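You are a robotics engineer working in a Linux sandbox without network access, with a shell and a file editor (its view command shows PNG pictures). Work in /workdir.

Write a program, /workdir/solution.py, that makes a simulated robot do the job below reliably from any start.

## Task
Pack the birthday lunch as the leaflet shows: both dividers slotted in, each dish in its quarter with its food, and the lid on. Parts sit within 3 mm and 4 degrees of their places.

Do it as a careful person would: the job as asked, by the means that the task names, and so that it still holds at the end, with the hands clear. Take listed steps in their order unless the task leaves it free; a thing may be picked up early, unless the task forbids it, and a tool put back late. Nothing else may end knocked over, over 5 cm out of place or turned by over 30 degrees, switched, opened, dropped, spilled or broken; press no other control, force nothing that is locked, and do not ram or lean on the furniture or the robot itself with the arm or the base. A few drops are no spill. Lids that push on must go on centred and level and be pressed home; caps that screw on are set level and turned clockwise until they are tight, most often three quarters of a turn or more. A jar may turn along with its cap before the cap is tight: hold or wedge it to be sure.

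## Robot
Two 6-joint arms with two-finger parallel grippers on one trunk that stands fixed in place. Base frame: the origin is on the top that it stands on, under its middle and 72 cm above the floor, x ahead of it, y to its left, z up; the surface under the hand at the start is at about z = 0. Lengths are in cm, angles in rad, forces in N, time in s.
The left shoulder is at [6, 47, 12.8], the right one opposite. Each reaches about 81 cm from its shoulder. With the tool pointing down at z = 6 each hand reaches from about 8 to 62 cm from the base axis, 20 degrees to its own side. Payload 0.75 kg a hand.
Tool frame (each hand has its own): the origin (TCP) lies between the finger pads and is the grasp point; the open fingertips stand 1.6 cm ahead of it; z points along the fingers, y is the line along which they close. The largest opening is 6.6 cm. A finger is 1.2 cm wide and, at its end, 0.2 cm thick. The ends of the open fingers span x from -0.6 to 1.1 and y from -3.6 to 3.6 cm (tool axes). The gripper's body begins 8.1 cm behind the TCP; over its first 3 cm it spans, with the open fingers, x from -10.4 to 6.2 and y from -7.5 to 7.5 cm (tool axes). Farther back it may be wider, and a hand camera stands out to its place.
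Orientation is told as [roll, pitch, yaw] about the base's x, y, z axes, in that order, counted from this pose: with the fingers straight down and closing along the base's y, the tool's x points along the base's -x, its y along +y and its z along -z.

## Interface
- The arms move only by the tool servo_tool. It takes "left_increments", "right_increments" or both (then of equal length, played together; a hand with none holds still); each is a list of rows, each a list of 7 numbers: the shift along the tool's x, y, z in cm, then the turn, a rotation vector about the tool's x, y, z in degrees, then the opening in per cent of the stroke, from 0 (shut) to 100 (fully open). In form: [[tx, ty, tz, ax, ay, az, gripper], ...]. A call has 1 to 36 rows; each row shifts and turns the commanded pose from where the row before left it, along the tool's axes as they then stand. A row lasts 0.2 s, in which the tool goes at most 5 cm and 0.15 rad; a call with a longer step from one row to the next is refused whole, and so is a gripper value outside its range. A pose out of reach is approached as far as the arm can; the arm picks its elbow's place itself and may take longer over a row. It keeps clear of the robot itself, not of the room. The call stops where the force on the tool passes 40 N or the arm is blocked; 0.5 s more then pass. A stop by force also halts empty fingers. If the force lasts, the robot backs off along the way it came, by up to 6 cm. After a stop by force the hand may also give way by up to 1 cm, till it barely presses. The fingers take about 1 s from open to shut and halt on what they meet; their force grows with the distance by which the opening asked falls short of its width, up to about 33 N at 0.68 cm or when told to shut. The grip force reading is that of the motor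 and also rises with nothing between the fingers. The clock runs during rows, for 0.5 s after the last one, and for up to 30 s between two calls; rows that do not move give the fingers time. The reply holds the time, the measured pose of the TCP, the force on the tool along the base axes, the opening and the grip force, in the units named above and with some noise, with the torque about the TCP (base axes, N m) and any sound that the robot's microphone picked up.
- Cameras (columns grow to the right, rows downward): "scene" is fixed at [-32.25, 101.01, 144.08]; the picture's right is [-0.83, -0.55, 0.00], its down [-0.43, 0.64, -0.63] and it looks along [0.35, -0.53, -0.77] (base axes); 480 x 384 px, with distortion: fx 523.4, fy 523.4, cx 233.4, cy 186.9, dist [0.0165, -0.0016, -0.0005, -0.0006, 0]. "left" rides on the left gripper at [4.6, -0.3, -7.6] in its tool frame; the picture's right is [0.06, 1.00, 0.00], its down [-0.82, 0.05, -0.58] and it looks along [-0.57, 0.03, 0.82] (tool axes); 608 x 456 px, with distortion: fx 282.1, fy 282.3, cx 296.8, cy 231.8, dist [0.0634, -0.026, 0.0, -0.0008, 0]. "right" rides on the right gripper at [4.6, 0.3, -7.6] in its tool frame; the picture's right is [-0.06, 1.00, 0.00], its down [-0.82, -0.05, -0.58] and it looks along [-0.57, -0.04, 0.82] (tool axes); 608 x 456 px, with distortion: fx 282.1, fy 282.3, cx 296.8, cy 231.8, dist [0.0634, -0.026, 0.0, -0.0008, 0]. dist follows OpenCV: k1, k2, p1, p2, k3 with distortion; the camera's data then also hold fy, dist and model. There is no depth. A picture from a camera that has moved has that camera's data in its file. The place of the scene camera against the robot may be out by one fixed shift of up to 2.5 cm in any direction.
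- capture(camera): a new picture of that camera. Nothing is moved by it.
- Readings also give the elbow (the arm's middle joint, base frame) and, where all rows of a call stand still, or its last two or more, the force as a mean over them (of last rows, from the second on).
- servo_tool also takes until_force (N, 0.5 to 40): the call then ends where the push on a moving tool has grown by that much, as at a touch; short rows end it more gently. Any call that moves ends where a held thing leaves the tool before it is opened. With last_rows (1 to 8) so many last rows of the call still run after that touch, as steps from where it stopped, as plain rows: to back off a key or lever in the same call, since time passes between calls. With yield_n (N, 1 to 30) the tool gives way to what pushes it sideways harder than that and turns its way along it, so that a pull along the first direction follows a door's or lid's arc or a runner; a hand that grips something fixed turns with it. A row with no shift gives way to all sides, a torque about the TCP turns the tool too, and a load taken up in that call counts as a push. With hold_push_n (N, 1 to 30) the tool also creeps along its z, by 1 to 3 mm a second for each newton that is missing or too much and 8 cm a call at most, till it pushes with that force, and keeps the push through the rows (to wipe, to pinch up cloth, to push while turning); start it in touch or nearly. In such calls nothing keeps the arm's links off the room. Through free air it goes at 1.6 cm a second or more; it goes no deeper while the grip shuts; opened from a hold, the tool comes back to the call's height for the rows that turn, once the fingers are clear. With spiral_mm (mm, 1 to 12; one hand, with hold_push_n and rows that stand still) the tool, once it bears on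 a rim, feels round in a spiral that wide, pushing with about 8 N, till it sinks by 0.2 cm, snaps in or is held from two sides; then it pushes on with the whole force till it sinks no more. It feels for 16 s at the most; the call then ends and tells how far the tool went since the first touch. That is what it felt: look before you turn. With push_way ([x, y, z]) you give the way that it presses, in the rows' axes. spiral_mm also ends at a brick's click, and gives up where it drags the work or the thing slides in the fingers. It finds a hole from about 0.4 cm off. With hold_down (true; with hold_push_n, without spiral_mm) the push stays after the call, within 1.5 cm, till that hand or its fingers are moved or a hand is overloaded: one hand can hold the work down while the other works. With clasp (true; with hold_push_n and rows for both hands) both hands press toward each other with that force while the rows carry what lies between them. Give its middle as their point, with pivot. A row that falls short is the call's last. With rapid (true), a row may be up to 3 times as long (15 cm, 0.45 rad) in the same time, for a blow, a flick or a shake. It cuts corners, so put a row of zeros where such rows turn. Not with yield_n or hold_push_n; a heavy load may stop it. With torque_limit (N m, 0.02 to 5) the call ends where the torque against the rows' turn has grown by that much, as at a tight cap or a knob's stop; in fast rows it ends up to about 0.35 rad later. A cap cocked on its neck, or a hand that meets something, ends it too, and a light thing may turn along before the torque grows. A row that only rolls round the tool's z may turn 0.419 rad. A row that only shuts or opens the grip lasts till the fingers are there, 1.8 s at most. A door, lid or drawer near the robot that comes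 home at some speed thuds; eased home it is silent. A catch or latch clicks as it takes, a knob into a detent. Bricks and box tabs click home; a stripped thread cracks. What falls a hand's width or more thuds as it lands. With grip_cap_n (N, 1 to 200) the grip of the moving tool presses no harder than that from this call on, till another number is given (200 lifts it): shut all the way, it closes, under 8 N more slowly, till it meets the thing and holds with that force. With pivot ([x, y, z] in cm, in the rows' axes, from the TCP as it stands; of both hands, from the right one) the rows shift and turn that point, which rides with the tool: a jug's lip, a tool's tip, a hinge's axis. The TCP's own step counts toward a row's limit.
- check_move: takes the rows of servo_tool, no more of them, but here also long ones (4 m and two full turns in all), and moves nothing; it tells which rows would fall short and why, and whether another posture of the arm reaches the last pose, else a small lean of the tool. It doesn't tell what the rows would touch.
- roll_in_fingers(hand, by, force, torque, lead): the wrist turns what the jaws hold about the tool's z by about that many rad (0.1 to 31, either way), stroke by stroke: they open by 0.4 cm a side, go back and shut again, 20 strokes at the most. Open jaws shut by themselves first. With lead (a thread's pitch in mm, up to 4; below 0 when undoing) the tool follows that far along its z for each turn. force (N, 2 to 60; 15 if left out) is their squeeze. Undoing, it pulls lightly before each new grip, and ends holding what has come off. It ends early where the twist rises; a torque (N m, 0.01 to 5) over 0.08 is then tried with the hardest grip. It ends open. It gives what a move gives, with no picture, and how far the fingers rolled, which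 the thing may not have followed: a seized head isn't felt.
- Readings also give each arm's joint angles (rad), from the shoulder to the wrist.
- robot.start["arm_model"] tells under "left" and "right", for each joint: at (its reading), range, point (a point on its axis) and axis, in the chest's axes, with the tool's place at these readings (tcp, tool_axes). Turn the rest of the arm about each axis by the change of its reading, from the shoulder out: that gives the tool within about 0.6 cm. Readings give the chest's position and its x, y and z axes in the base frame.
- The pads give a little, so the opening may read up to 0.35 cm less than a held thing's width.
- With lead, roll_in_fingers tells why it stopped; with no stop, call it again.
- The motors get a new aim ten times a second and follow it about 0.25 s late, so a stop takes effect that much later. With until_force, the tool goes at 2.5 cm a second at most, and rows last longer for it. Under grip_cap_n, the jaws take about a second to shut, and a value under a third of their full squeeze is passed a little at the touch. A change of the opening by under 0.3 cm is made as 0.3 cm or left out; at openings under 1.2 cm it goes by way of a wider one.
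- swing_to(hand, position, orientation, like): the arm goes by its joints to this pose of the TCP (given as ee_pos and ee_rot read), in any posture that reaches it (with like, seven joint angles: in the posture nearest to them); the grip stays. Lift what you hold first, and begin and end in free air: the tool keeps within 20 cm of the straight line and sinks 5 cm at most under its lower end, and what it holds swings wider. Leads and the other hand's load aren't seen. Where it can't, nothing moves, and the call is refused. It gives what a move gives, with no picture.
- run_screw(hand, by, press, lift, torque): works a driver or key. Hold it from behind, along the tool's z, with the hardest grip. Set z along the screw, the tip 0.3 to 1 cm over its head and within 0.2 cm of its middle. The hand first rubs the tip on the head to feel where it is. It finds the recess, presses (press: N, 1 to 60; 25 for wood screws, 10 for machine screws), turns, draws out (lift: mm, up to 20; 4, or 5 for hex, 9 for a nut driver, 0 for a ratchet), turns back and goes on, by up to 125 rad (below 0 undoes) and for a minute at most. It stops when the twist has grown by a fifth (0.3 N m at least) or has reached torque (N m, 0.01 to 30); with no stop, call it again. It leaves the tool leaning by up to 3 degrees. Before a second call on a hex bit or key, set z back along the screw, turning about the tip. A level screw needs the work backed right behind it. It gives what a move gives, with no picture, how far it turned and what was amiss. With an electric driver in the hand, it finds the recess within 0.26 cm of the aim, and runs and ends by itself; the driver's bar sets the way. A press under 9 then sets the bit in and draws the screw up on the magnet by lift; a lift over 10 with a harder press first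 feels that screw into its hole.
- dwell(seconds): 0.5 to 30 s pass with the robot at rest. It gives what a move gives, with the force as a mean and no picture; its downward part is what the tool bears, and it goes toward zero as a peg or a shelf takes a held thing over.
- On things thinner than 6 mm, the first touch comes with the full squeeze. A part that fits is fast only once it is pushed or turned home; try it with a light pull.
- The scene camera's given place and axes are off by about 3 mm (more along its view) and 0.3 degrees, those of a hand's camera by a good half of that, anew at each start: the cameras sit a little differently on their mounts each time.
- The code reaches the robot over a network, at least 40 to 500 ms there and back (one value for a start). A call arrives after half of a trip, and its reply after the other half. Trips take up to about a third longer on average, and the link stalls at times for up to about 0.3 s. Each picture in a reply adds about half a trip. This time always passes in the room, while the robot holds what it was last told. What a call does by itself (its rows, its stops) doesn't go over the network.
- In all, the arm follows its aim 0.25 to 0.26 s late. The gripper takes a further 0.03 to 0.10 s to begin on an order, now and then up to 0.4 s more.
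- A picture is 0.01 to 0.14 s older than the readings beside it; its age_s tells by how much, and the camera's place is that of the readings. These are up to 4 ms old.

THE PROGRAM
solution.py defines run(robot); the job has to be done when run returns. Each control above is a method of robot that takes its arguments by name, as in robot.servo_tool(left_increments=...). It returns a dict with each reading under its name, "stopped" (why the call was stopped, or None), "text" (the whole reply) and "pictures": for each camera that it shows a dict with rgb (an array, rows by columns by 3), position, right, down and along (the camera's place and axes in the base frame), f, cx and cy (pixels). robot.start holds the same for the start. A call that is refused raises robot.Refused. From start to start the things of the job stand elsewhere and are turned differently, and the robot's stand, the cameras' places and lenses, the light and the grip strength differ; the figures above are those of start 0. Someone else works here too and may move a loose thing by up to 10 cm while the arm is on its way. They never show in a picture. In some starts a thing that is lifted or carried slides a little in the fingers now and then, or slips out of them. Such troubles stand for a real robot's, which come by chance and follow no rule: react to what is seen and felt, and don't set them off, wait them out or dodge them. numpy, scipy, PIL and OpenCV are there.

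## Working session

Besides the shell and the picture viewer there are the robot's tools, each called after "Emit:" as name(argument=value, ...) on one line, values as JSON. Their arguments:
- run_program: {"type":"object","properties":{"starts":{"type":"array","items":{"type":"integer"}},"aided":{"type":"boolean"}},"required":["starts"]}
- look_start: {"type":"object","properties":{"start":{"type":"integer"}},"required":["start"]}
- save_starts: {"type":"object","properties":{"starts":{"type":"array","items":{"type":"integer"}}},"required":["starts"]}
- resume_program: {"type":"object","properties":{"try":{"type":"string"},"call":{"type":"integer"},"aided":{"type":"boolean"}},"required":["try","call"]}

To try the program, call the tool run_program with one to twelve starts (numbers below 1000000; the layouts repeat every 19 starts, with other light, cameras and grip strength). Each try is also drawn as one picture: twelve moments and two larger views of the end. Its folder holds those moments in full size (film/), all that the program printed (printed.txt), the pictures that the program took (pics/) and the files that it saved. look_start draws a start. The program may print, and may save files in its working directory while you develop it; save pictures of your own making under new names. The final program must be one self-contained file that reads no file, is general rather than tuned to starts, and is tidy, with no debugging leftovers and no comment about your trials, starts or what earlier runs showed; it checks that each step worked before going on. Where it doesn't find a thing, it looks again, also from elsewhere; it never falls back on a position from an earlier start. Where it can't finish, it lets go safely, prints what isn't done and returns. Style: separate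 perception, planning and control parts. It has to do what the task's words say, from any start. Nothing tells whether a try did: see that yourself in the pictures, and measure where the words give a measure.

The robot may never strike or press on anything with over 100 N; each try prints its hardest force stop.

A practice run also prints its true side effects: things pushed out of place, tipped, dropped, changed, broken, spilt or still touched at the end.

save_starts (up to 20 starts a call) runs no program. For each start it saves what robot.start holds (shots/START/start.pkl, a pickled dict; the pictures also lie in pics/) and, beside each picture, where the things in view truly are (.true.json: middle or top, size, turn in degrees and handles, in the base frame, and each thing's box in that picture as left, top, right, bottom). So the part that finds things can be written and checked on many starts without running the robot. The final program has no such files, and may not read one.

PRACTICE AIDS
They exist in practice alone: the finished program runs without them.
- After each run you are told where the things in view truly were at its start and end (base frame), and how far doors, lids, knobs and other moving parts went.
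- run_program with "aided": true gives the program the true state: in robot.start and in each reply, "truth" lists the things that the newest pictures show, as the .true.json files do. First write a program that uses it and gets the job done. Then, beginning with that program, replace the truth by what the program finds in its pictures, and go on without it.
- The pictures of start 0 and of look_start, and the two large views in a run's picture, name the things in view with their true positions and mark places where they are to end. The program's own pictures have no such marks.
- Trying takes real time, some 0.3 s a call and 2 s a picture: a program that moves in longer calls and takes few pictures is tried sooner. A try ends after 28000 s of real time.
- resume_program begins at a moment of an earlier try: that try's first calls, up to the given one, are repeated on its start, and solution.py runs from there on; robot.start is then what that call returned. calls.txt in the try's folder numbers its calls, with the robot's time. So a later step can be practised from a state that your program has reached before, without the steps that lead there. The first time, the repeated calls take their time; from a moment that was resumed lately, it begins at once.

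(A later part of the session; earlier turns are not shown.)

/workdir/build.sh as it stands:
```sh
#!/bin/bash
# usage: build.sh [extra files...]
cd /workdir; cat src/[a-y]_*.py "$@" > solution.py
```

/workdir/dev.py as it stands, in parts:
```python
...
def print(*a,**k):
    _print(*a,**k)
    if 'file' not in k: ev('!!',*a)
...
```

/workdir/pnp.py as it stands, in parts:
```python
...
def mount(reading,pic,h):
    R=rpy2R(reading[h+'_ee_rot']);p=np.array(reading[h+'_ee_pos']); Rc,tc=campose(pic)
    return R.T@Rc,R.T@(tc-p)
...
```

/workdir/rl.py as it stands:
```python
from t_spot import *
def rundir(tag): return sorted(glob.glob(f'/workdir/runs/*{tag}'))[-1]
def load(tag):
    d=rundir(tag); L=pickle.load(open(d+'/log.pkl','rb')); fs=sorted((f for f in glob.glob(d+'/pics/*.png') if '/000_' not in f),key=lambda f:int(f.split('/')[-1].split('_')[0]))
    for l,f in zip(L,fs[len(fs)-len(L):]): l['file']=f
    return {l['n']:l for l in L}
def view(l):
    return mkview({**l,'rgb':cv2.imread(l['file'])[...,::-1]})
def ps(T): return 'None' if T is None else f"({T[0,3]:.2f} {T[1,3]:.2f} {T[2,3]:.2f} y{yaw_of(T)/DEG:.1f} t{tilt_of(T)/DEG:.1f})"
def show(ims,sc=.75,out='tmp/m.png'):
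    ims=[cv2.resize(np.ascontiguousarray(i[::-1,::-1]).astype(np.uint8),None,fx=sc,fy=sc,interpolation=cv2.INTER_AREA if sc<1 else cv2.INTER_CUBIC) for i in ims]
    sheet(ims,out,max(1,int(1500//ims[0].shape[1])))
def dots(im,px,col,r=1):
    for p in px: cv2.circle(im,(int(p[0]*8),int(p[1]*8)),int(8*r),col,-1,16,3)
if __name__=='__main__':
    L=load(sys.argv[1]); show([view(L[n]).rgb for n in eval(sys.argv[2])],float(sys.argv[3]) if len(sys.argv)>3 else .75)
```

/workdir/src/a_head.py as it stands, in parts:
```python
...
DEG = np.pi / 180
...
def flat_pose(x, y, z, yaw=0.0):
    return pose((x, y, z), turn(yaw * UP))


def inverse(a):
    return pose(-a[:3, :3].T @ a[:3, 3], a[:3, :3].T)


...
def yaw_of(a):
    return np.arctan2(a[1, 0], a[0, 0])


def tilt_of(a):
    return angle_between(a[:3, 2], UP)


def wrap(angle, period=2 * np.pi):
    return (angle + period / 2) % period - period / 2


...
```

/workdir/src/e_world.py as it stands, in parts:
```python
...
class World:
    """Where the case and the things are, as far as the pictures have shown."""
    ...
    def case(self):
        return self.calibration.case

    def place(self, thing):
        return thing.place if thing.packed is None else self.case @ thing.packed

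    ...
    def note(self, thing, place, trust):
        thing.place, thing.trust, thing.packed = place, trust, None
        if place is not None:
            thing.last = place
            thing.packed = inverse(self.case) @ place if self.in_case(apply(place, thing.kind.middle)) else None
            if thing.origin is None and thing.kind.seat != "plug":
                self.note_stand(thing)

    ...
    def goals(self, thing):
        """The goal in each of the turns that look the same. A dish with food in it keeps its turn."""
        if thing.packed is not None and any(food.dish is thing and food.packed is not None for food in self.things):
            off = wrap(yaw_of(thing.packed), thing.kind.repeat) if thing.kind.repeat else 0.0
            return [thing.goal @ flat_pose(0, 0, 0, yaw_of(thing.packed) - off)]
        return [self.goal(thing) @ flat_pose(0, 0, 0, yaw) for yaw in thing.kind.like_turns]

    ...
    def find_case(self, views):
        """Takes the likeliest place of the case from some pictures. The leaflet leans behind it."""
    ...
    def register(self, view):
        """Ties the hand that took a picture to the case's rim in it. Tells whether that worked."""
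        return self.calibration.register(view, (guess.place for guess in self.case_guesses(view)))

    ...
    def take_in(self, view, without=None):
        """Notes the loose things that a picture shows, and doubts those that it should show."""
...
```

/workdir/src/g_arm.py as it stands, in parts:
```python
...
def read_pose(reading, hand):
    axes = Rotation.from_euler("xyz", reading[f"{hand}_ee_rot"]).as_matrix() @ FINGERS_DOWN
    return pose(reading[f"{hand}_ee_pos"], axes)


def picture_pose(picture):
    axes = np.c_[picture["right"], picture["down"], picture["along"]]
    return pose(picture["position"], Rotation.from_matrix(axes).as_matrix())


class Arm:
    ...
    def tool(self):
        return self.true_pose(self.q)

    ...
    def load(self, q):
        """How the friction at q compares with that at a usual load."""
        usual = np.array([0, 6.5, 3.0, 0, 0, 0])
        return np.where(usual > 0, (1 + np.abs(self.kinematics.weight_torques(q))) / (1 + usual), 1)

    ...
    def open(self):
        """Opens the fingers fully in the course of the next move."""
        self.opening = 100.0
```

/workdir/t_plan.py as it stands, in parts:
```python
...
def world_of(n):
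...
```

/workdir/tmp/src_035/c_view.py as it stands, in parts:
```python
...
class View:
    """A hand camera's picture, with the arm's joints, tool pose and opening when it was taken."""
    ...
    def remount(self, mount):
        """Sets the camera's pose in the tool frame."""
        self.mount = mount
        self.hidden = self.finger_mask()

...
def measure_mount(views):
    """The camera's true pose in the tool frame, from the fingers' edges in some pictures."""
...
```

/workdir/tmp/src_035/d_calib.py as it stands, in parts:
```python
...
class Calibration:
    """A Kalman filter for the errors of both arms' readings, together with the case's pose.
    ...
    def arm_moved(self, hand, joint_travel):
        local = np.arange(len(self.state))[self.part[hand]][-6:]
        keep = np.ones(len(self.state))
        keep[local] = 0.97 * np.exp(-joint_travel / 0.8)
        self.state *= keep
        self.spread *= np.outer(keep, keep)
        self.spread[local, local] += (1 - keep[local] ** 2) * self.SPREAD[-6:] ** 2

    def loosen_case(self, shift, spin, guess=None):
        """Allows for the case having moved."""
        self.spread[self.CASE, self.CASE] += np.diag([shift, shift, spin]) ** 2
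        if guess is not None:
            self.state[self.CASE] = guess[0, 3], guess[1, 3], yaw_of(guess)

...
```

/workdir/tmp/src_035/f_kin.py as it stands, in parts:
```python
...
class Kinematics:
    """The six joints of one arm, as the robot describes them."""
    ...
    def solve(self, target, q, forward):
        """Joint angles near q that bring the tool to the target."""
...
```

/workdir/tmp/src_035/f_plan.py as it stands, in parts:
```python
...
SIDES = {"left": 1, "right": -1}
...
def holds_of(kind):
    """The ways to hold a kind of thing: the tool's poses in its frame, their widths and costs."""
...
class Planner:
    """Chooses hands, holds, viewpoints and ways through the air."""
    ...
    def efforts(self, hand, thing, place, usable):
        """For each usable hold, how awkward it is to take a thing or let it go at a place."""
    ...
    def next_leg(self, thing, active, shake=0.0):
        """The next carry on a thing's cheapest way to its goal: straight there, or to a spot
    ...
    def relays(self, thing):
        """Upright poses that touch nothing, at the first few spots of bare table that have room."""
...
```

View /workdir/tmp/m.png

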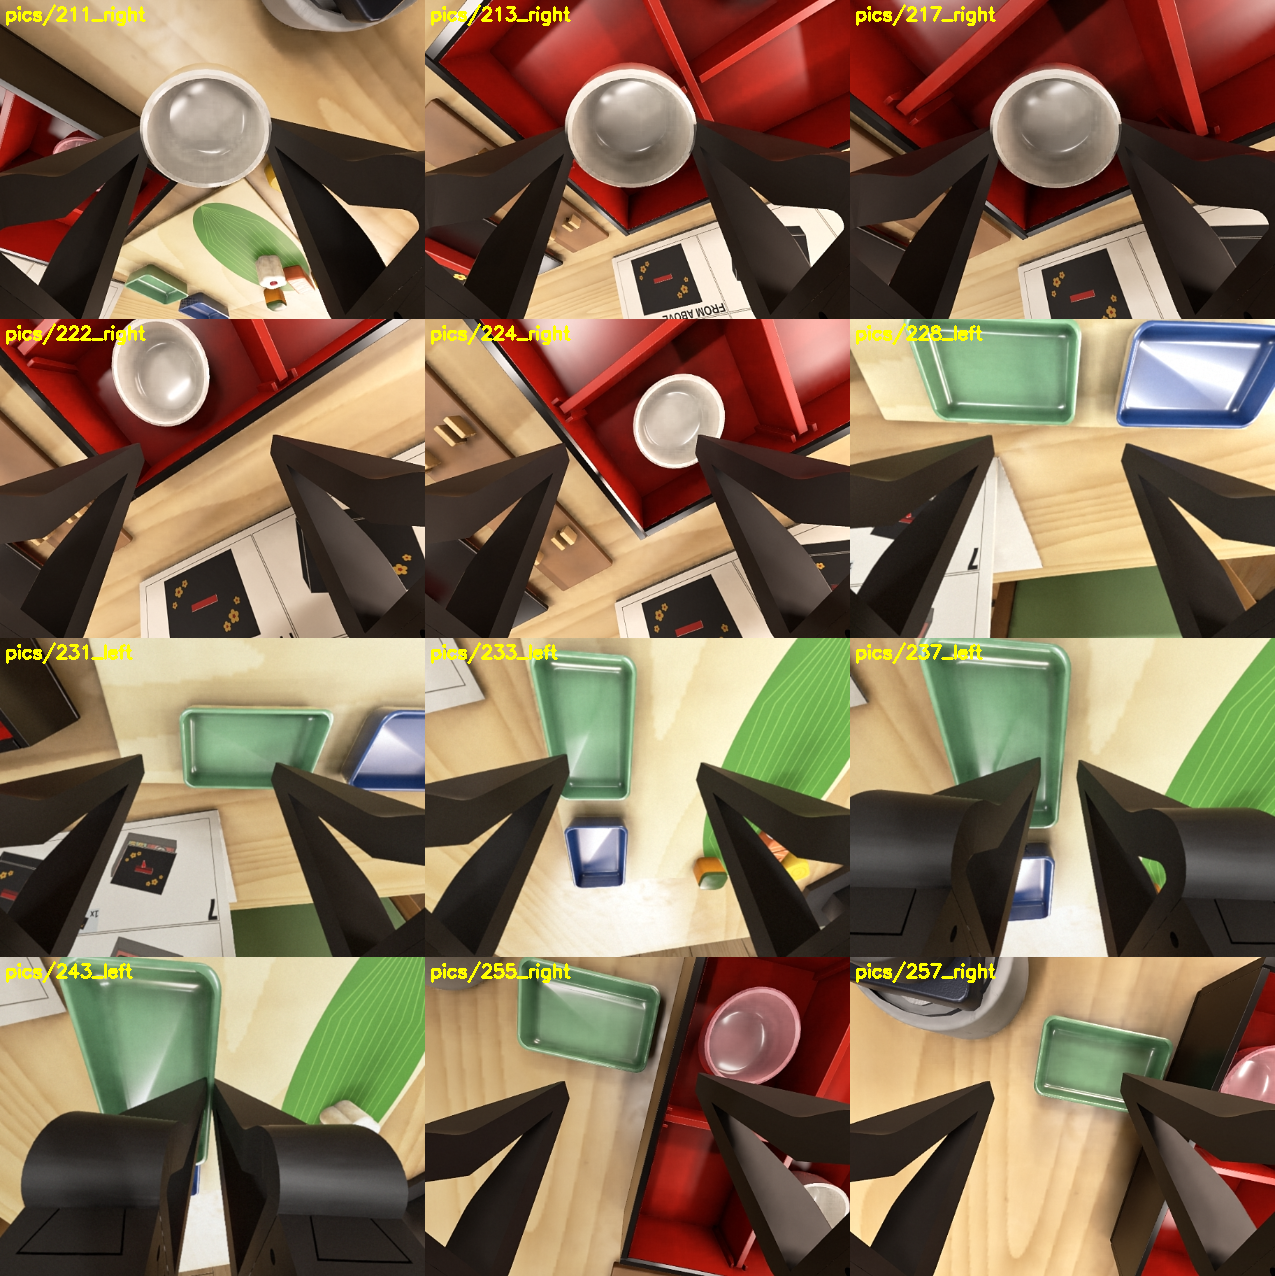

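```bash
cd /workdir && cat t_re.py; cat t_plan.py | head -60; cat src/f_kin.py
```

```text
# replan offline from a logged moment
from t_in import *
def replay(tag,n,idx,est=None):
    L=load(tag); l=L[n]; st=pickle.load(open('shots/0/start.pkl','rb'))
    kin={h:Kinematics(st['arm_model'][h],np.array(st['chest position'])) for h in SIDES}; w=World(Calibration(kin))
    w.calibration.loosen_case(0,0,l['case']); w.case_known=True; C=l['case']
    w.fixtures.append((Solid((10, 24), 32), pose((C[0,3]+18,C[1,3]+1,0),turn((0,28*DEG,0)))@pose((10,0,0))))
    first=L[sorted(L)[16]]
    for t,(name,place,packed,trust) in zip(w.things,first['things']): w.note(t,place,trust)
    for t,(name,place,packed,trust) in zip(w.things,l['things']): t.place,t.packed,t.trust=place,packed,trust
    return w,Planner(w),w.things[idx]
def lean(T): return round(float(angle_between(T[:3,2],-UP)/DEG))
def desc(w,t,leg):
    T=w.place(t)@leg.hold
    return f"{leg.hand} {'goal' if leg.to_goal else 'pass' if leg.then else 'relay'} cost {leg.cost:.1f} lean {lean(T)} own {lean(leg.hold)} roll {np.degrees(np.arcsin(T[2,1])):.0f} z {T[:3,2].round(2)}"
from t_spot import *
import json
def world_of(n):
    st=pickle.load(open(f'shots/{n}/start.pkl','rb'))
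    kin={h:Kinematics(st['arm_model'][h],np.array(st['chest position'])) for h in SIDES}; w=World(Calibration(kin))
    tr={}
    for f in sorted(glob.glob(f'shots/{n}/pics/*.true.json')):
        for t in json.load(open(f))['things']: tr[(t['name'],*t['centre'])]=t
    tr=list(tr.values()); C=tpose([t for t in tr if 'case' in t['name']][0]); w.calibration.loosen_case(0,0,C); w.case_known=True
    w.fixtures.append((Solid((10, 24), 32), pose((C[0,3]+18,C[1,3]+1,0),turn((0,28*DEG,0)))@pose((10,0,0))))
    for th in w.things:
        c=[t for t in tr if t['name']==NAMES[th.name]]
        if not c: print(n,'missing',th.name); continue
        t=c[0]; tr.remove(t); w.note(th,pose(t['centre'],turn(t['yaw']*DEG*UP)@turn((t['tilt']*DEG,0,0)))@pose(-th.kind.middle),.9)
    return w
if __name__=='__main__':
  for n in map(int,sys.argv[1:]):
    w=world_of(n); pl=Planner(w); out=[]; t0=time.time()
    for th in w.things:
        if th.place is None: continue
        s=th.name[:2]+':'
        for i in range(3):
            try: leg=pl.next_leg(th,'left')
            except Trouble as e: s+='FAIL'; break
            end=w.case@leg.end if leg.to_goal else leg.end
            s+=f"{leg.hand[0]}{np.degrees(np.arccos(min(1,-leg.hold[2,2]))):.0f}({leg.cost:.0f})"; w.note(th,end,.9)
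            if leg.to_goal: break
        w.note(th,w.case@th.goal,.9); out.append(s)
    print(n,f'y={w.case[1,3]:.0f}',*out,f'{time.time()-t0:.0f}s')
# =====================================================================================
# Planning
# =====================================================================================

class Kinematics:
    """The six joints of one arm, as the robot describes them."""

    def __init__(self, model, chest):
        self.used = [i for i, axis in enumerate(model["axis"]) if any(axis)]
        self.at = np.array(model["at"])[self.used]
        self.limits = np.array(model["range"])[self.used]
        self.axes = unit(np.array(model["axis"])[self.used])
        self.points = np.array(model["point"])[self.used] + chest
        axes = Rotation.from_matrix(np.array(model["tool_axes"]).T).as_matrix()
        self.tool = pose(np.array(model["tcp"]) + chest, axes)
        self.shoulder = self.points[1]
        self.wrist_back = length(self.tool[:3, 3] - self.points[4])
        self.upper_arm = length(self.points[2] - self.points[1])
        self.forearm = length(self.points[4] - self.points[2])

    def chain(self, q):
        """The tool's pose, and the joints' axes and points."""
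        link, axes, points = np.eye(4), np.zeros((6, 3)), np.zeros((6, 3))
        for j in range(6):
            axes[j], points[j] = link[:3, :3] @ self.axes[j], apply(link, self.points[j])
            spin = turn(self.axes[j] * (q[j] - self.at[j]))
            link = link @ pose(self.points[j] - spin @ self.points[j], spin)
        return link @ self.tool, axes, points

    def forward(self, q):
        return self.chain(q)[0]

    def jacobian(self, q):
        tool, axes, points = self.chain(q)
        return np.vstack([np.cross(axes, tool[:3, 3] - points).T, axes.T])

    def weight_torques(self, q):
        """Rough torques (N m) of the arm's own weight about its joints."""
        tool, axes, points = self.chain(q)
        masses = np.array([0, 0.8, 0.32, 0.41, 0, 0.8])
        middles = (points + np.vstack([points[1:], tool[:3, 3]])) / 2
        levers = [masses[j:] @ (middles[j:] - points[j]) for j in range(6)]
        return (np.cross(levers, -0.0981 * UP) * axes).sum(1)

    def solve(self, target, q, forward):
        """Joint angles near q that bring the tool to the target."""
        q = np.array(q, float)
        for _ in range(30):
            error = step_between(forward(q), target)
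            if length(error[:3]) < 2e-3 and length(error[3:]) < 5e-5:
                return q
            change = np.linalg.lstsq(self.jacobian(q), error, rcond=1e-5)[0]
            q += change * min(1, 0.4 / np.abs(change).max())
        raise Trouble("a pose is out of reach")

    def line(self, q, target, speed, forward):
        """Joint angles along a straight line to the target, speed cm apart. The hand turns about
        the vertical, the way round that its wrist allows."""
        start = forward(q)
        short_way = wrap(np.arctan2(target[1, 1], target[0, 1]) - np.arctan2(start[1, 1], start[0, 1]))
        step = step_between(start, pose(target[:3, 3], turn(-short_way * UP) @ target[:3, :3]))
        for spin in (short_way, short_way - np.copysign(2 * np.pi, short_way)):
            count = int(max(length(step[:3]) / speed, (length(step[3:]) + abs(spin)) / 0.135)) + 1
            joints = [q]
            for share in np.arange(1, count + 1) / count:
                between = nudged(nudged(start, step * share), np.r_[0, 0, 0, 0, 0, spin * share])
                joints.append(self.solve(between, joints[-1], forward))
            if self.can_follow(np.array(joints)):
                return np.array(joints[1:])
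        raise Trouble("a move would take a joint past its limit")

    def lift(self, q, target, speed, forward):
        """Joint angles that raise the tool to a target, or else as high by the shoulder alone."""
        with suppress(Trouble):
            return self.line(q, target, speed, forward)
        rise = target[2, 3] - forward(q)[2, 3]
        return q + np.outer(np.linspace(0, rise, int(rise / speed) + 2)[1:], np.eye(6)[1] / self.jacobian(q)[2, 1])

    def bow(self, q, target, speed, forward, up, out):
        """Joint angles that lead evenly to the target's usual posture, but for a bow up and out."""
        change = wrap(self.solve(target, self.at, forward)) - q
        count = int(np.max((np.abs(change) + 3 * up) * (60, 50, 50, 30, 30, 30)) / speed) + 2
        share = np.linspace(0, 1, count + 1)
        joints = q + np.outer(share, change) + np.outer(np.sin(np.pi * share), (-out, -up, 0, 0, up / 2, 0))
        if not self.can_follow(joints):
            raise Trouble("a move would take a joint past its limit")
        return joints[1:]

    def can_follow(self, joints):
        within = (joints[1:] > self.limits[:, 0] + 0.02) & (joints[1:] < self.limits[:, 1] - 0.02)
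        spare = [self.upper_arm + self.forearm - length(self.chain(q)[2][4] - self.shoulder) for q in joints]
        return np.all(within) and np.abs(np.diff(joints, axis=0)).max() < 0.4 and min(spare) > min(0.8, spare[0] - 0.01)

    def refine(self, q, tool):
        """Read joint angles, made finer by the tool's read pose."""
        weights = np.array([100, 100, 100, 2000, 2000, 2000])
        jacobian = self.jacobian(q) * weights[:, None]
        error = step_between(self.forward(q), tool) * weights
        return q + np.linalg.solve(jacobian.T @ jacobian + 100 ** 2 * np.eye(6), jacobian.T @ error)

    def strain(self, tools):
        """How awkward each of some poses is for the arm; infinite for those it cannot take."""
        wrist = tools[:, :3, 3] - self.wrist_back * tools[:, :3, 2] - self.shoulder
        stretch, radius = length(wrist), length(wrist[:, :2])
        at_wrist = (self.forearm ** 2 + stretch ** 2 - self.upper_arm ** 2) / (2 * self.forearm * stretch)
        slope = np.arctan2(wrist[:, 2], radius) - np.arccos(np.clip(at_wrist, -1, 1))
        forearm = np.c_[unit(wrist[:, :2]) * np.cos(slope)[:, None], np.sin(slope)]
        bend = angle_between(forearm, tools[:, :3, 2])
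        hinge = unit(np.cross(forearm, tools[:, :3, 2]))
        twist, roll = angle_between(hinge, unit(np.cross(UP, forearm))), angle_between(hinge, tools[:, :3, 1])
        spare = self.upper_arm + self.forearm - stretch
        margins = np.array([(spare - 1.3) / 4.5, (radius - 13.5) / 5, (1.9 - twist) / 0.6, (bend - 0.3) / 0.3,
                            (self.limits[4, 1] - 0.12 - bend) / 0.3, (self.limits[5, 1] - 0.2 - roll) / 0.4])
        return np.where(margins.min(0) > 0, 2.5 * (np.maximum(1 - margins, 0) ** 2).sum(0), np.inf)
```

```bash
cd /workdir && ls shots | tr '\n' ' '; cat > tmp/p169.py <<'E'
from t_plan import *
w=world_of(169%19); pl=Planner(w)
print(w.case[:3,3])
for th in w.things[:4]: w.note(th,w.case@th.goal,.9)
g=w.things[4]
every=np.ones(len(holds_of(g.kind)[0]),bool)
for dx in (0,-.3,-.6,-1,.3):
  C=w.case.copy(); C0=flat_pose(27.3+dx,-10.3,0,-90*DEG); w.calibration.loosen_case(0,0,C0)
  leg=pl.next_leg(g,'left'); print(dx,leg.hand,leg.to_goal,leg.cost,leg.then is not None,leg.end[:3,3].round(1),yaw_of(leg.end)/DEG)
  print('  takes',{h:pl.efforts(h,g,w.place(g),every).min().round(1) for h in SIDES},'puts',{h:min(pl.efforts(h,g,w.case@G,every).min() for G in w.goals(g)).round(1) for h in SIDES})
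  for r in pl.relays(g):
     print('    ',r[:2,3],round(yaw_of(r)/DEG),{h:pl.efforts(h,g,r,every).min().round(1) for h in SIDES})
E
./py tmp/p169.py
```

```text
0 1 10 11 12 13 14 15 16 17 18 19 2 24 3 4 5 6 7 8 9 [ 27.3 -10.3   0. ]
0 left False 6.186975267749192 False [11.5  0.   0. ] 90.0
  takes {'left': np.float64(0.0), 'right': np.float64(3.9)} puts {'left': np.float64(8.5), 'right': np.float64(1.0)}
     [11.5  0. ] 90 {'left': np.float64(0.0), 'right': np.float64(0.0)}
     [11.5 -5. ] 90 {'left': np.float64(0.1), 'right': np.float64(0.0)}
     [ 11.5 -10. ] 90 {'left': np.float64(0.4), 'right': np.float64(0.0)}
     [ 11.5 -18. ] 0 {'left': np.float64(inf), 'right': np.float64(0.0)}
     [ 11.5 -18. ] 60 {'left': np.float64(3.0), 'right': np.float64(0.0)}
     [ 11.5 -18. ] 90 {'left': np.float64(2.6), 'right': np.float64(0.0)}
     [ 11.5 -18. ] 120 {'left': np.float64(2.7), 'right': np.float64(0.0)}
     [ 9. -9.] 0 {'left': np.float64(0.9), 'right': np.float64(0.0)}
     [ 9. -9.] 30 {'left': np.float64(1.2), 'right': np.float64(0.0)}
     [ 9. -9.] 60 {'left': np.float64(0.4), 'right': np.float64(0.0)}
     [ 9. -9.] 90 {'left': np.float64(0.3), 'right': np.float64(0.0)}
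     [ 9. -9.] 120 {'left': np.float64(0.4), 'right': np.float64(0.1)}
     [ 9. -9.] 150 {'left': np.float64(0.5), 'right': np.float64(0.0)}
     [  9. -13.] 0 {'left': np.float64(inf), 'right': np.float64(0.0)}
     [  9. -13.] 30 {'left': np.float64(2.2), 'right': np.float64(0.0)}
     [  9. -13.] 60 {'left': np.float64(1.3), 'right': np.float64(0.0)}
     [  9. -13.] 90 {'left': np.float64(1.0), 'right': np.float64(0.0)}
     [  9. -13.] 120 {'left': np.float64(1.0), 'right': np.float64(0.0)}
     [  9. -13.] 150 {'left': np.float64(2.0), 'right': np.float64(0.0)}
-0.3 left False 6.186975267749192 False [11.5  0.   0. ] 90.0
  takes {'left': np.float64(0.0), 'right': np.float64(3.9)} puts {'left': np.float64(8.5), 'right': np.float64(1.0)}
     [11.5  0. ] 90 {'left': np.float64(0.0), 'right': np.float64(0.0)}
     [11.5 -5. ] 90 {'left': np.float64(0.1), 'right': np.float64(0.0)}
     [ 11.5 -10. ] 90 {'left': np.float64(0.4), 'right': np.float64(0.0)}
     [ 11.5 -18. ] 90 {'left': np.float64(2.6), 'right': np.float64(0.0)}
     [ 9. -9.] 0 {'left': np.float64(0.9), 'right': np.float64(0.0)}
     [ 9. -9.] 30 {'left': np.float64(1.2), 'right': np.float64(0.0)}
     [ 9. -9.] 60 {'left': np.float64(0.4), 'right': np.float64(0.0)}
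     [ 9. -9.] 90 {'left': np.float64(0.3), 'right': np.float64(0.0)}
     [ 9. -9.] 120 {'left': np.float64(0.4), 'right': np.float64(0.1)}
     [ 9. -9.] 150 {'left': np.float64(0.5), 'right': np.float64(0.0)}
     [  9. -13.] 0 {'left': np.float64(inf), 'right': np.float64(0.0)}
     [  9. -13.] 30 {'left': np.float64(2.0), 'right': np.float64(0.0)}
     [  9. -13.] 60 {'left': np.float64(1.3), 'right': np.float64(0.0)}
     [  9. -13.] 90 {'left': np.float64(1.0), 'right': np.float64(0.0)}
     [  9. -13.] 120 {'left': np.float64(1.0), 'right': np.float64(0.0)}
     [  9. -13.] 150 {'left': np.float64(2.0), 'right': np.float64(0.0)}
-0.6 left False 6.186975267749192 False [11.5  0.   0. ] 90.0
  takes {'left': np.float64(0.0), 'right': np.float64(3.9)} puts {'left': np.float64(8.3), 'right': np.float64(1.0)}
     [11.5  0. ] 90 {'left': np.float64(0.0), 'right': np.float64(0.0)}
     [11.5 -5. ] 90 {'left': np.float64(0.1), 'right': np.float64(0.0)}
     [ 11.5 -10. ] 90 {'left': np.float64(0.4), 'right': np.float64(0.0)}
     [ 11.5 -18. ] 90 {'left': np.float64(2.6), 'right': np.float64(0.0)}
     [ 9. -9.] 0 {'left': np.float64(0.9), 'right': np.float64(0.0)}
     [ 9. -9.] 30 {'left': np.float64(1.2), 'right': np.float64(0.0)}
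     [ 9. -9.] 60 {'left': np.float64(0.4), 'right': np.float64(0.0)}
     [ 9. -9.] 90 {'left': np.float64(0.3), 'right': np.float64(0.0)}
     [ 9. -9.] 120 {'left': np.float64(0.4), 'right': np.float64(0.1)}
     [ 9. -9.] 150 {'left': np.float64(0.5), 'right': np.float64(0.0)}
     [  9. -13.] 0 {'left': np.float64(inf), 'right': np.float64(0.0)}
     [  9. -13.] 30 {'left': np.float64(2.0), 'right': np.float64(0.0)}
     [  9. -13.] 60 {'left': np.float64(1.3), 'right': np.float64(0.0)}
     [  9. -13.] 90 {'left': np.float64(1.0), 'right': np.float64(0.0)}
     [  9. -13.] 120 {'left': np.float64(1.0), 'right': np.float64(0.0)}
     [  9. -13.] 150 {'left': np.float64(2.0), 'right': np.float64(0.0)}
-1 left False 6.670462114066627 False [ 9. -9.  0.] 119.99999999999999
  takes {'left': np.float64(0.0), 'right': np.float64(3.9)} puts {'left': np.float64(8.2), 'right': np.float64(1.0)}
     [11.5  0. ] 90 {'left': np.float64(0.6), 'right': np.float64(0.6)}
     [11.5 -5. ] 90 {'left': np.float64(0.6), 'right': np.float64(0.6)}
     [ 11.5 -10. ] 90 {'left': np.float64(0.4), 'right': np.float64(0.0)}
     [ 11.5 -18. ] 90 {'left': np.float64(2.6), 'right': np.float64(0.0)}
     [ 9. -9.] 0 {'left': np.float64(0.9), 'right': np.float64(0.0)}
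     [ 9. -9.] 30 {'left': np.float64(1.2), 'right': np.float64(0.0)}
     [ 9. -9.] 60 {'left': np.float64(0.4), 'right': np.float64(0.0)}
     [ 9. -9.] 90 {'left': np.float64(0.3), 'right': np.float64(0.0)}
     [ 9. -9.] 120 {'left': np.float64(0.4), 'right': np.float64(0.1)}
     [ 9. -9.] 150 {'left': np.float64(0.5), 'right': np.float64(0.0)}
     [  9. -13.] 0 {'left': np.float64(inf), 'right': np.float64(0.0)}
     [  9. -13.] 30 {'left': np.float64(2.0), 'right': np.float64(0.0)}
     [  9. -13.] 60 {'left': np.float64(1.3), 'right': np.float64(0.0)}
     [  9. -13.] 90 {'left': np.float64(1.0), 'right': np.float64(0.0)}
     [  9. -13.] 120 {'left': np.float64(1.0), 'right': np.float64(0.0)}
     [  9. -13.] 150 {'left': np.float64(2.0), 'right': np.float64(0.0)}
0.3 left False 6.186975267749192 False [11.5  0.   0. ] 90.0
  takes {'left': np.float64(0.0), 'right': np.float64(3.9)} puts {'left': np.float64(8.6), 'right': np.float64(1.0)}
     [11.5  0. ] 90 {'left': np.float64(0.0), 'right': np.float64(0.0)}
     [11.5 -5. ] 90 {'left': np.float64(0.1), 'right': np.float64(0.0)}
     [ 11.5 -10. ] 90 {'left': np.float64(0.4), 'right': np.float64(0.0)}
     [ 11.5 -18. ] 0 {'left': np.float64(inf), 'right': np.float64(0.0)}
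     [ 11.5 -18. ] 60 {'left': np.float64(3.0), 'right': np.float64(0.0)}
     [ 11.5 -18. ] 90 {'left': np.float64(2.6), 'right': np.float64(0.0)}
     [ 11.5 -18. ] 120 {'left': np.float64(2.7), 'right': np.float64(0.0)}
     [ 9. -9.] 0 {'left': np.float64(0.9), 'right': np.float64(0.0)}
     [ 9. -9.] 30 {'left': np.float64(1.2), 'right': np.float64(0.0)}
     [ 9. -9.] 60 {'left': np.float64(0.4), 'right': np.float64(0.0)}
     [ 9. -9.] 90 {'left': np.float64(0.3), 'right': np.float64(0.0)}
     [ 9. -9.] 120 {'left': np.float64(0.4), 'right': np.float64(0.1)}
     [ 9. -9.] 150 {'left': np.float64(0.5), 'right': np.float64(0.0)}
     [  9. -13.] 0 {'left': np.float64(inf), 'right': np.float64(0.0)}
     [  9. -13.] 30 {'left': np.float64(2.2), 'right': np.float64(0.0)}
     [  9. -13.] 60 {'left': np.float64(1.3), 'right': np.float64(0.0)}
     [  9. -13.] 90 {'left': np.float64(1.0), 'right': np.float64(0.0)}
     [  9. -13.] 120 {'left': np.float64(1.0), 'right': np.float64(0.0)}
     [  9. -13.] 150 {'left': np.float64(2.0), 'right': np.float64(0.0)}
```

```bash
cd /workdir && cat dev.py | head -120; ./build.sh dev.py && ./py -c "import solution" && rm -f events.txt
```

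```text
# ---------------- development wrapper
import pickle,time,traceback
np.set_printoptions(precision=2,suppress=True,linewidth=200)
NAMES={'long divider':'long divider','short divider':'short divider','blue dish':'blue oblong dish','green dish':'green oblong dish','white dish':'white round dish','pink dish':'pink round dish','salmon':'grilled salmon piece','omelette':'omelette slice','pumpkin':'simmered pumpkin piece','rice':'moulded rice','lid':'lacquer lid'}
LOG=[]; EV=open('events.txt','w')
class Proxy:
    def __init__(s,robot): s.r=robot; s.start=robot.start; s.Refused=robot.Refused; s.n=0; s.f=open('texts.txt','w'); s.truth=None; s.t=0
    def __getattr__(s,name):
        def call(**k):
            out=getattr(s.r,name)(**k); s.n+=1; s.t=out.get('time',s.t)
            if out.get('truth'): s.truth=out['truth']
            lines=[l for l in out['text'].split('\n') if not l.startswith(('left_','right_','chest','time'))]
            h='left' if 'left_increments' in k or k.get('hand')=='left' or k.get('camera')=='left' else 'right'
            s.f.write(f"{s.n} {name} {h} t={out.get('time')} pos={out.get(h+'_ee_pos')} F={out.get(h+'_ft_force')} w={out.get(h+'_grip_width')} ff={out.get(h+'_finger_force')} | {' '.join(lines)[:400]}\n"); s.f.flush()
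            return out
        return call
def ev(*a): print(PX.n,*a,file=EV,flush=True)
def ps(T): return 'None' if T is None else f"({T[0,3]:.2f} {T[1,3]:.2f} {T[2,3]:.2f} y{yaw_of(T)/DEG:.1f} t{tilt_of(T)/DEG:.1f})"
def tru(thing,near):
    c=[t for t in PX.truth or [] if t['name']==NAMES[thing.name]]
    if not c or near is None: return ''
    t=min(c,key=lambda t:length(np.array(t['centre'])-near[:3,3])); return f"true({t['centre'][0]} {t['centre'][1]} {t['foot_top_z'][0]} y{t['yaw']} t{t['tilt']})"
def wrapm(cls,name,after):
    f=getattr(cls,name)
    def g(self,*a,**k):
        r=f(self,*a,**k); after(self,r,*a,**k); return r
    setattr(cls,name,g)
def _look(self,v):
    LOG.append(dict(n=PX.n,hand=v.hand,q=v.q,f=v.focal,c=v.centre,dist=v.dist,width=v.width,view=v,truth=PX.truth,case=PK.world.case.copy(),load=PK.load and PK.load.thing.name,held=PK.load and PK.load.held,
      things=[(t.name,t.place,t.packed,t.trust) for t in PK.world.things]))
    if len(LOG)>14: _strip(LOG[-15])
def _strip(l):
    v=l.pop('view',None)
    if v is not None: l.update(tool=v.tool.copy(),mount=v.mount.copy())
wrapm(Arm,'look',_look)
wrapm(World,'register',lambda s,r,v:ev('  rim',r,ps(s.case)) if not r or VERBOSE else None)
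wrapm(World,'locate',lambda s,r,t,vs:ev('locate',t.name,vs[0].hand[0],r and f"{r.score:.2f}/{r.seen:.2f} {ps(r.place)} {tru(t,r.place)}"))
wrapm(World,'locate_seated',lambda s,r,t,vs:ev('seated',t.name,vs[0].hand[0],r and f"{r.score:.2f}/{r.seen:.2f} {ps(r.place)} {tru(t,r.place)}"))
wrapm(Packer,'press_home',lambda s,r,p,v:ev('  pressed',ps(s.arm.tool@s.load.resting),s.arm.reading[s.arm.hand+'_ft_force'],s.arm.reading['stopped']))
_cf=World.confirm
def _confirm(s,t,v,d):
    a=s.place(t); r=_cf(s,t,v,d); ev('  confirm',f'{r.score:.2f}/{r.seen:.2f}',(step_between(a,t.place)*[1,1,1,57.3,57.3,57.3])[[0,1,2,5]])
World.confirm=_confirm
_st=Packer.steady
def _steady(s,p,**k):
    n=PX.n; r=_st(s,p,**k)
    if not r or k.get('tries',10)>=10: ev('  steady',r,PX.n-n,step_between(p,s.arm.tool@s.load.resting)*[1,1,1,57.3,57.3,57.3])
Packer.steady=_steady
wrapm(Packer,'is_home',lambda s,r,t,lim:t.packed is not None and ev('  home',r,s.world.miss(t)*[1,1,57.3,57.3],ps(t.packed)))
wrapm(Packer,'take',lambda s,r,t,l:ev('  took',l.hand[0],'goal' if l.to_goal else 'pass' if l.then else 'relay',f"cost {l.cost:.1f} pitch {np.degrees(np.arccos(min(1,-l.hold[2,2]))):.0f} w {s.arm.width}"))
_sih=seen_in_hand
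def seen_in_hand(kind,view,held,*a,**k):
    r=_sih(kind,view,held,*a,**k); h,sc=r; m=pose(kind.middle); ev('  inhand','SLID' if sc else 'firm',step_between(held@m,h@m)*[1,1,1,57.3,57.3,57.3],tru(PK.load.thing,view.tool@h),ps(view.tool@h) if PX.truth else ''); return r
_print=print
def print(*a,**k):
    _print(*a,**k)
    if 'file' not in k: ev('!!',*a)
wrapm(Packer,'let_go',lambda s,r:ev('  leads',s.arm.hand[0],*np.round((s.arm.leads-Arm.LEADS)*1e3).astype(int)))
_po=Packer.pass_on
def _pass(s):
    g=s.arm; n=PX.n; ev('  passing',g.hand[0])
    try: _po(s)
    finally: ev('  passed',s.arm.hand[0],'w',s.arm.width)
Packer.pass_on=_pass
VERBOSE=False
def main(pk):
    try: pk.work(); _print('packed')
    except Trouble as e: print('STOPPED',e)
    finally: pk.finish()
def run(robot):
    global PX,PK
    PX=Proxy(robot)
    if 'left' not in robot.start.get('pictures',{}) or 'right' not in robot.start['pictures']:
        st={**robot.start,**robot.dwell(seconds=0.5)}; st['pictures']={h:robot.capture(camera=h)['pictures'][h] for h in SIDES}; PX.start=st
    PK=Packer(PX)
    try: main(PK)
    except Exception: _print(traceback.format_exc()[-900:]); ev(traceback.format_exc())
    finally:
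        for l in LOG: _strip(l)
        pickle.dump(LOG,open('log.pkl','wb')); _print('calls',PX.n,'t',PX.t)
```

Emit:
run_program(starts=[169], aided=true)

```text
start 169: the program ran to its end; ended at 970 s after 700 calls; force stops 0; side effects: none; picture: runs/046_start169/film.png
truly, at the start (base frame, cm): lacquer lunch case middle [27.3, -10.3, 2.8], turned -90.0 degrees; long divider middle [29.5, -30.0, 2.8], turned 0.0 degrees; short divider middle [29.5, -34.4, 2.8], turned 0.0 degrees; blue oblong dish middle [44.2, 25.4, 1.8], turned -103.0 degrees; green oblong dish middle [41.3, 13.3, 1.8], turned -103.0 degrees; white round dish middle [35.4, 23.4, 2.2], turned -103.0 degrees; pink round dish middle [32.5, 11.3, 2.2], turned -103.0 degrees; grilled salmon piece middle [25.7, 30.4, 1.8], turned -103.0 degrees; omelette slice middle [22.5, 32.9, 2.0], turned 23.0 degrees; omelette slice middle [13.4, 11.9, 1.2], turned 5.0 degrees; simmered pumpkin piece middle [32.2, 31.9, 2.3], turned -103.0 degrees; moulded rice middle [26.1, 23.7, 2.4], turned -29.0 degrees; lacquer lid middle [30.5, -48.5, 1.5], turned 0.0 degrees; cypress serving board middle [32.9, 19.9, 0.4], turned -103.0 degrees; birthday lunch leaflet middle [56.7, -11.4, 13.3], turned -92.0 degrees; divider stand middle [29.5, -32.2, 1.0], turned 0.0 degrees
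truly, at the end (base frame, cm): lacquer lunch case middle [27.2, -10.1, 2.8], turned -90.0 degrees; simmered pumpkin piece middle [31.7, -15.9, 2.5], turned 89.0 degrees; lacquer lid middle [27.2, -10.1, 6.4], turned 90.0 degrees; divider stand middle [29.5, -32.3, 1.0], turned 0.0 degrees; cypress serving board middle [32.9, 19.9, 0.4], turned -103.0 degrees; birthday lunch leaflet middle [56.7, -11.4, 13.3], turned -92.0 degrees
packed
calls 700 t 970.3
```

```bash
cd /workdir && ls runs/045_start169/pics | grep png | head -50 | tr '\n' ' '; cat runs/045_start169/pics/$(ls runs/045_start169/pics | grep json | head -1); cat t_in.py | head -50; cat t_spot.py | head -20
```

```text
000_left.png 000_right.png 000_scene.png 006_left.png 008_left.png 010_left.png 015_right.png 017_right.png 020_right.png 023_right.png 025_right.png 028_right.png 033_left.png 038_left.png 043_left.png 048_right.png 051_right.png 053_right.png 056_right.png 058_right.png 061_right.png 065_right.png 070_right.png 073_right.png 077_right.png 090_right.png 092_right.png 095_right.png 097_right.png 099_right.png 102_right.png 108_right.png 113_right.png 115_right.png 119_right.png 131_right.png 133_right.png 138_left.png 140_left.png 142_left.png 146_left.png 151_left.png 153_left.png 159_left.png 166_left.png 168_left.png 171_left.png 173_left.png 175_left.png 181_left.png {"position": [29.35, 8.9, 29.72], "right": [-0.0526, 0.9985, 0.0134], "down": [0.8223, 0.0357, 0.5679], "along": [0.5666, 0.0408, -0.823], "f": 282.1, "cx": 296.8, "cy": 231.8, "fy": 282.3, "dist": [0.0634, -0.026, 0.0, -0.0008, 0], "model": "radial", "age_s": 0.097}# offline evaluation of in-case / on-board sightings against truth
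from rl import *
import re
def tpose(t):
    return flat_pose(t['centre'][0],t['centre'][1],t['foot_top_z'][0],t['yaw']*DEG)
def cases(tag,words=('locate','seated')):
    L=load(tag); ns=sorted(L); out=[]
    for line in open(rundir(tag)+'/events.txt'):
        m=re.match(r'(\d+) (locate|seated) (.*) [lr] (None|[\d.]+/[\d.]+ \((\S+) (\S+) (\S+) y(\S+) t(\S+)\))',line)
        if not m or m[2] not in words or int(m[1]) not in L: continue
        i=ns.index(int(m[1])); l=L[ns[i]]
        est=None if m[4]=='None' else flat_pose(*map(float,m.group(5,6,7)),float(m[8])*DEG)
        out.append(dict(n=ns[i],name=m[3],ls=[L[ns[i-1]],l],est=est,case=L[ns[min(i+1,len(ns)-1)]]['case'],how=m[2]))
    return out
def truth_of(c,near):
    ts=[t for l in c['ls'][::-1] for t in l['truth']]
    tc=[t for t in ts if 'lunch case' in t['name']]; tt=[t for t in ts if t['name']==NAMES[c['name']]]
    if not tt: return None,None
    return tpose(min(tt,key=lambda t:length(np.array(t['centre'])-near[:3,3]))), tpose(tc[0]) if tc else None
class FakeCal:
    kinematics={}
    def __init__(s,case): s.case=case
def mkworld(l,case):
    w=World(FakeCal(case)); w.case_known=True
    for t,(name,place,packed,trust) in zip(w.things,l['things']): t.place,t.packed,t.trust=place,packed,trust
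    return w
def pick(w,c):
    ts=[t for t in w.things if t.name==c['name']]
    if len(ts)==1: return ts[0]
    if c['est'] is None: return None
    return min(ts,key=lambda t:99 if t.place is None else length(w.place(t)[:3,3]-c['est'][:3,3]))
def evaluate(tags,names=None,incase=True,quiet=False):
    from collections import defaultdict
    R=defaultdict(list)
    for tag in tags:
        for c in cases(tag):
            if names and not any(n in c['name'] for n in names): continue
            w=mkworld(c['ls'][1],c['case']); t=pick(w,c)
            if t is None or t.place is None or (t.packed is not None)!=incase: continue
            vs=[view(l) for l in c['ls']]
            s=w.locate_seated(t,vs) if c['how']=='seated' else w.locate(t,vs)
            if s is None: print(tag,c['n'],c['name'],None); continue
            T,C=truth_of(c,s.place)
            if T is None or C is None and incase: continue
            if incase:
                if abs(wrap(yaw_of(C)-yaw_of(c['case'])))>2: C=C@flat_pose(0,0,0,np.pi)
                a,b=inverse(c['case'])@s.place,inverse(C)@T
            else: a,b=s.place,T
            e=np.r_[a[:3,3]-b[:3,3],wrap(yaw_of(a)-yaw_of(b),t.kind.period or 1e-9)/DEG,tilt_of(a)/DEG,s.score,s.seen]
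            R[tag,c['name']].append(e)
from crops import *
import glob,time
TH=leaflet_steps()
NAMES={'long divider':'long divider','short divider':'short divider','blue dish':'blue oblong dish','green dish':'green oblong dish','white dish':'white round dish','pink dish':'pink round dish','salmon':'grilled salmon piece','omelette':'omelette slice','pumpkin':'simmered pumpkin piece','rice':'moulded rice','lid':'lacquer lid'}
K={NAMES[t.name]:t.kind for t in TH}; K['lacquer lunch case']=CASE
if __name__=='__main__':
  from collections import defaultdict
  good=defaultdict(list); bad=defaultdict(list); t0=time.time(); nv=0
  for d in sorted(glob.glob('runs/009_*')):
    if d.endswith('22'): continue
    tr,L=pickle.load(open(d+'/log.pkl','rb'))
    for i,l in enumerate(L):
        if l['tag']!='survey': continue
        v=mkview(l); nv+=1
        for n,k in K.items():
            lev=0.8 if 'divider' in n else 0 if 'lac' in n else .6
            ts=[t for t in l['truth'] if t['name']==n] or [t for t in tr.values() if t['name']==n]
            for s,T in spot(k,v,lev,3):
                if s<.2: continue
                f=fit(k,[v],T,(1,1,.4,.03,.03,.3),(6,4,3,2,2))
```

```bash
cd /workdir && cat > t_sv.py <<'E'
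# replays the opening survey of a clean run from its saved pictures
from t_spot import *
import json,os
from PIL import Image
def pics(d):
    out=[]
    for f in sorted(glob.glob(d+'/pics/*.png')):
        if 'scene' in f: continue
        p=json.load(open(f[:-4]+'.json')); p['rgb']=np.array(Image.open(f).convert('RGB')); p['n']=int(os.path.basename(f)[:3]); p['hand']='left' if 'left' in f else 'right'
        out.append(p)
    return out
def ps(T): return 'None' if T is None else f"({T[0,3]:.1f} {T[1,3]:.1f} {T[2,3]:.1f} y{yaw_of(T)/DEG:.0f} t{tilt_of(T)/DEG:.0f})"
ST=pickle.load(open('shots/0/start.pkl','rb'))
class Survey:
    def __init__(s,d,verbose=False):
        s.kin={h:Kinematics(ST['arm_model'][h],np.array(ST['chest position'])) for h in SIDES}
        s.w=w=World(Calibration(s.kin)); s.P=P=pics(d)[2:]
        s.given={h:inverse(read_pose(ST,h))@picture_pose(ST['pictures'][h]) for h in SIDES}; s.mount=dict(s.given); s.lastq={h:s.kin[h].at for h in SIDES}
        views=[]
        for k,h in enumerate(SIDES):
            own=[s.view(p) for p in P[3*k:3*k+3]]
            s.mount[h]=measure_mount(own)
            for v in own: v.remount(s.mount[h])
            views+=own
        w.find_case(views)
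        s.reg=[w.register(s.view(p)) for p in P[6:12]]
        for v in views:
            v.tool=w.calibration.tool(v.hand,v.q); w.take_in(v)
            if verbose: s.show()
    def view(s,p,width=6.59):
        h=p['hand']; k=s.kin[h]; tool=picture_pose(p)@inverse(s.given[h]); q=k.solve(tool,k.at,k.forward)
        s.w.calibration.arm_moved(h,np.abs(wrap(q-s.lastq[h])).max()); s.lastq[h]=q
        return View(p,h,q,s.w.calibration.tool(h,q),s.mount[h],width)
    def show(s): print('; '.join(f"{t.name} {ps(t.place)} {t.trust:.2f}" for t in s.w.things if t.place is not None))
if __name__=='__main__':
    s=Survey('runs/'+sys.argv[1],True); print(s.reg,ps(s.w.case))
E
./py t_sv.py 045_start169
```

```text
Traceback (most recent call last):
  File "/workdir/t_sv.py", line 36, in <module>
    s=Survey('runs/'+sys.argv[1],True); print(s.reg,ps(s.w.case))
  File "/workdir/t_sv.py", line 18, in __init__
    s.given={h:inverse(read_pose(ST,h))@picture_pose(ST['pictures'][h]) for h in SIDES}; s.mount=dict(s.given); s.lastq={h:s.kin[h].at for h in SIDES}
                       ^^^^^^^^^
NameError: name 'read_pose' is not defined. Did you mean: 'flat_pose'?
```

```bash
cd /workdir && cat crops.py | head -12; cat rl.py | head -8; cat py; sed -i 's/^import json,os/import json,os\nexec(open("src\/g_arm.py").read())/' t_sv.py && ./py t_sv.py 045_start169
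```

```text
import sys,pickle
for f in 'a_head b_job c_view d_calib e_fit e_world f_kin f_plan'.split(): exec(open(f'/workdir/src/{f}.py').read())
np.set_printoptions(precision=2,suppress=True,linewidth=200)
def mkview(l): return View(dict(rgb=l['rgb'],f=l['f'][0],fy=l['f'][1],cx=l['c'][0],cy=l['c'][1],dist=l['dist']),l.get('hand'),l.get('q'),l['tool'],l['mount'],l['width'])
def tpose(t): return flat_pose(t['centre'][0],t['centre'][1],t['foot_top_z'][0],t['yaw']*DEG)
def crop(v,p,r=3.0,size=300,img=None):
    c=v.project(np.array(p,float)); R=r*282/length(v.eye-p)*1.05; s=size/2/R
    M=np.array([[-s,0,size/2+s*c[0]],[0,-s,size/2+s*c[1]]])
    return cv2.warpAffine((v.rgb if img is None else img).astype(np.uint8),M,(size,size),flags=cv2.INTER_CUBIC),M
def sheet(ims,out,cols):
    h=max(i.shape[0] for i in ims); w=max(i.shape[1] for i in ims)
    W=np.zeros((h*((len(ims)+cols-1)//cols),w*min(cols,len(ims)),3),np.uint8)
from t_spot import *
def rundir(tag): return sorted(glob.glob(f'/workdir/runs/*{tag}'))[-1]
def load(tag):
    d=rundir(tag); L=pickle.load(open(d+'/log.pkl','rb')); fs=sorted((f for f in glob.glob(d+'/pics/*.png') if '/000_' not in f),key=lambda f:int(f.split('/')[-1].split('_')[0]))
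    for l,f in zip(L,fs[len(fs)-len(L):]): l['file']=f
    return {l['n']:l for l in L}
def view(l):
    return mkview({**l,'rgb':cv2.imread(l['file'])[...,::-1]})
#!/bin/bash
cd /workdir; PYTHONPATH=/workdir:$PYTHONPATH exec python "$@"
pink dish (32.6 11.6 0.6 y0 t1) 0.78; white dish (35.3 23.9 0.7 y0 t1) 0.90; green dish (41.6 13.7 0.2 y77 t1) 0.86; blue dish (44.2 26.0 0.5 y78 t0) 0.92; omelette (13.3 12.1 0.4 y5 t0) 0.91; omelette (22.1 33.2 0.6 y22 t0) 0.54; rice (25.9 24.0 0.7 y44 t0) 0.84
pink dish (32.4 11.5 0.6 y-8 t1) 0.84; white dish (35.2 23.7 0.7 y4 t1) 0.87; green dish (41.3 13.5 0.1 y77 t0) 0.91; blue dish (44.0 25.8 0.5 y77 t0) 0.85; omelette (13.3 12.1 0.4 y5 t0) 0.91; omelette (22.1 33.1 0.6 y23 t1) 0.87; salmon (25.3 30.5 0.6 y76 t0) 0.80; rice (25.8 23.7 0.8 y44 t1) 0.84
pink dish (32.4 11.5 0.6 y-8 t1) 0.84; white dish (35.4 23.6 1.0 y2 t2) 0.71; green dish (41.5 13.1 0.0 y77 t1) 0.94; blue dish (44.0 25.8 0.5 y77 t0) 0.85; omelette (13.3 12.1 0.4 y5 t0) 0.91; omelette (22.1 33.1 0.6 y23 t1) 0.87; salmon (25.3 30.5 0.6 y76 t0) 0.80; rice (25.8 23.7 0.8 y44 t1) 0.84; pumpkin (32.1 31.8 0.4 y-12 t1) 0.64
pink dish (32.4 11.5 0.6 y-8 t1) 0.84; white dish (35.4 23.6 1.0 y2 t2) 0.71; green dish (41.5 13.1 0.0 y77 t1) 0.94; blue dish (44.0 25.8 0.5 y77 t0) 0.85; omelette (12.9 11.6 0.3 y5 t1) 0.85; omelette (22.1 33.1 0.6 y23 t1) 0.87; salmon (25.3 30.5 0.6 y76 t0) 0.80; rice (25.8 23.7 0.8 y44 t1) 0.84; pumpkin (32.1 31.8 0.4 y-12 t1) 0.64
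pink dish (32.4 11.5 0.6 y-8 t1) 0.84; white dish (35.4 23.6 1.0 y2 t2) 0.71; green dish (41.5 13.1 0.0 y77 t1) 0.94; blue dish (44.0 25.8 0.5 y77 t0) 0.85; omelette (12.9 11.6 0.3 y5 t1) 0.85; omelette (22.1 33.1 0.6 y23 t1) 0.87; salmon (25.3 30.5 0.6 y76 t0) 0.80; rice (25.8 23.7 0.8 y44 t1) 0.84; pumpkin (32.1 31.8 0.4 y-12 t1) 0.64
long divider (29.5 -29.8 0.6 y1 t1) 0.75; pink dish (32.4 11.5 0.6 y-8 t1) 0.84; white dish (35.4 23.6 1.0 y2 t2) 0.71; green dish (41.5 13.1 0.0 y77 t1) 0.94; blue dish (44.0 25.8 0.5 y77 t0) 0.85; omelette (12.9 11.6 0.3 y5 t1) 0.85; omelette (22.1 33.1 0.6 y23 t1) 0.87; salmon (25.3 30.5 0.6 y76 t0) 0.80; rice (25.8 23.7 0.8 y44 t1) 0.84; pumpkin (32.1 31.8 0.4 y-12 t1) 0.64; lid (30.8 -48.4 0.1 y0 t1) 0.81
[True, True, True, True, True, True] (27.1 -10.2 0.0 y-90 t0)
```

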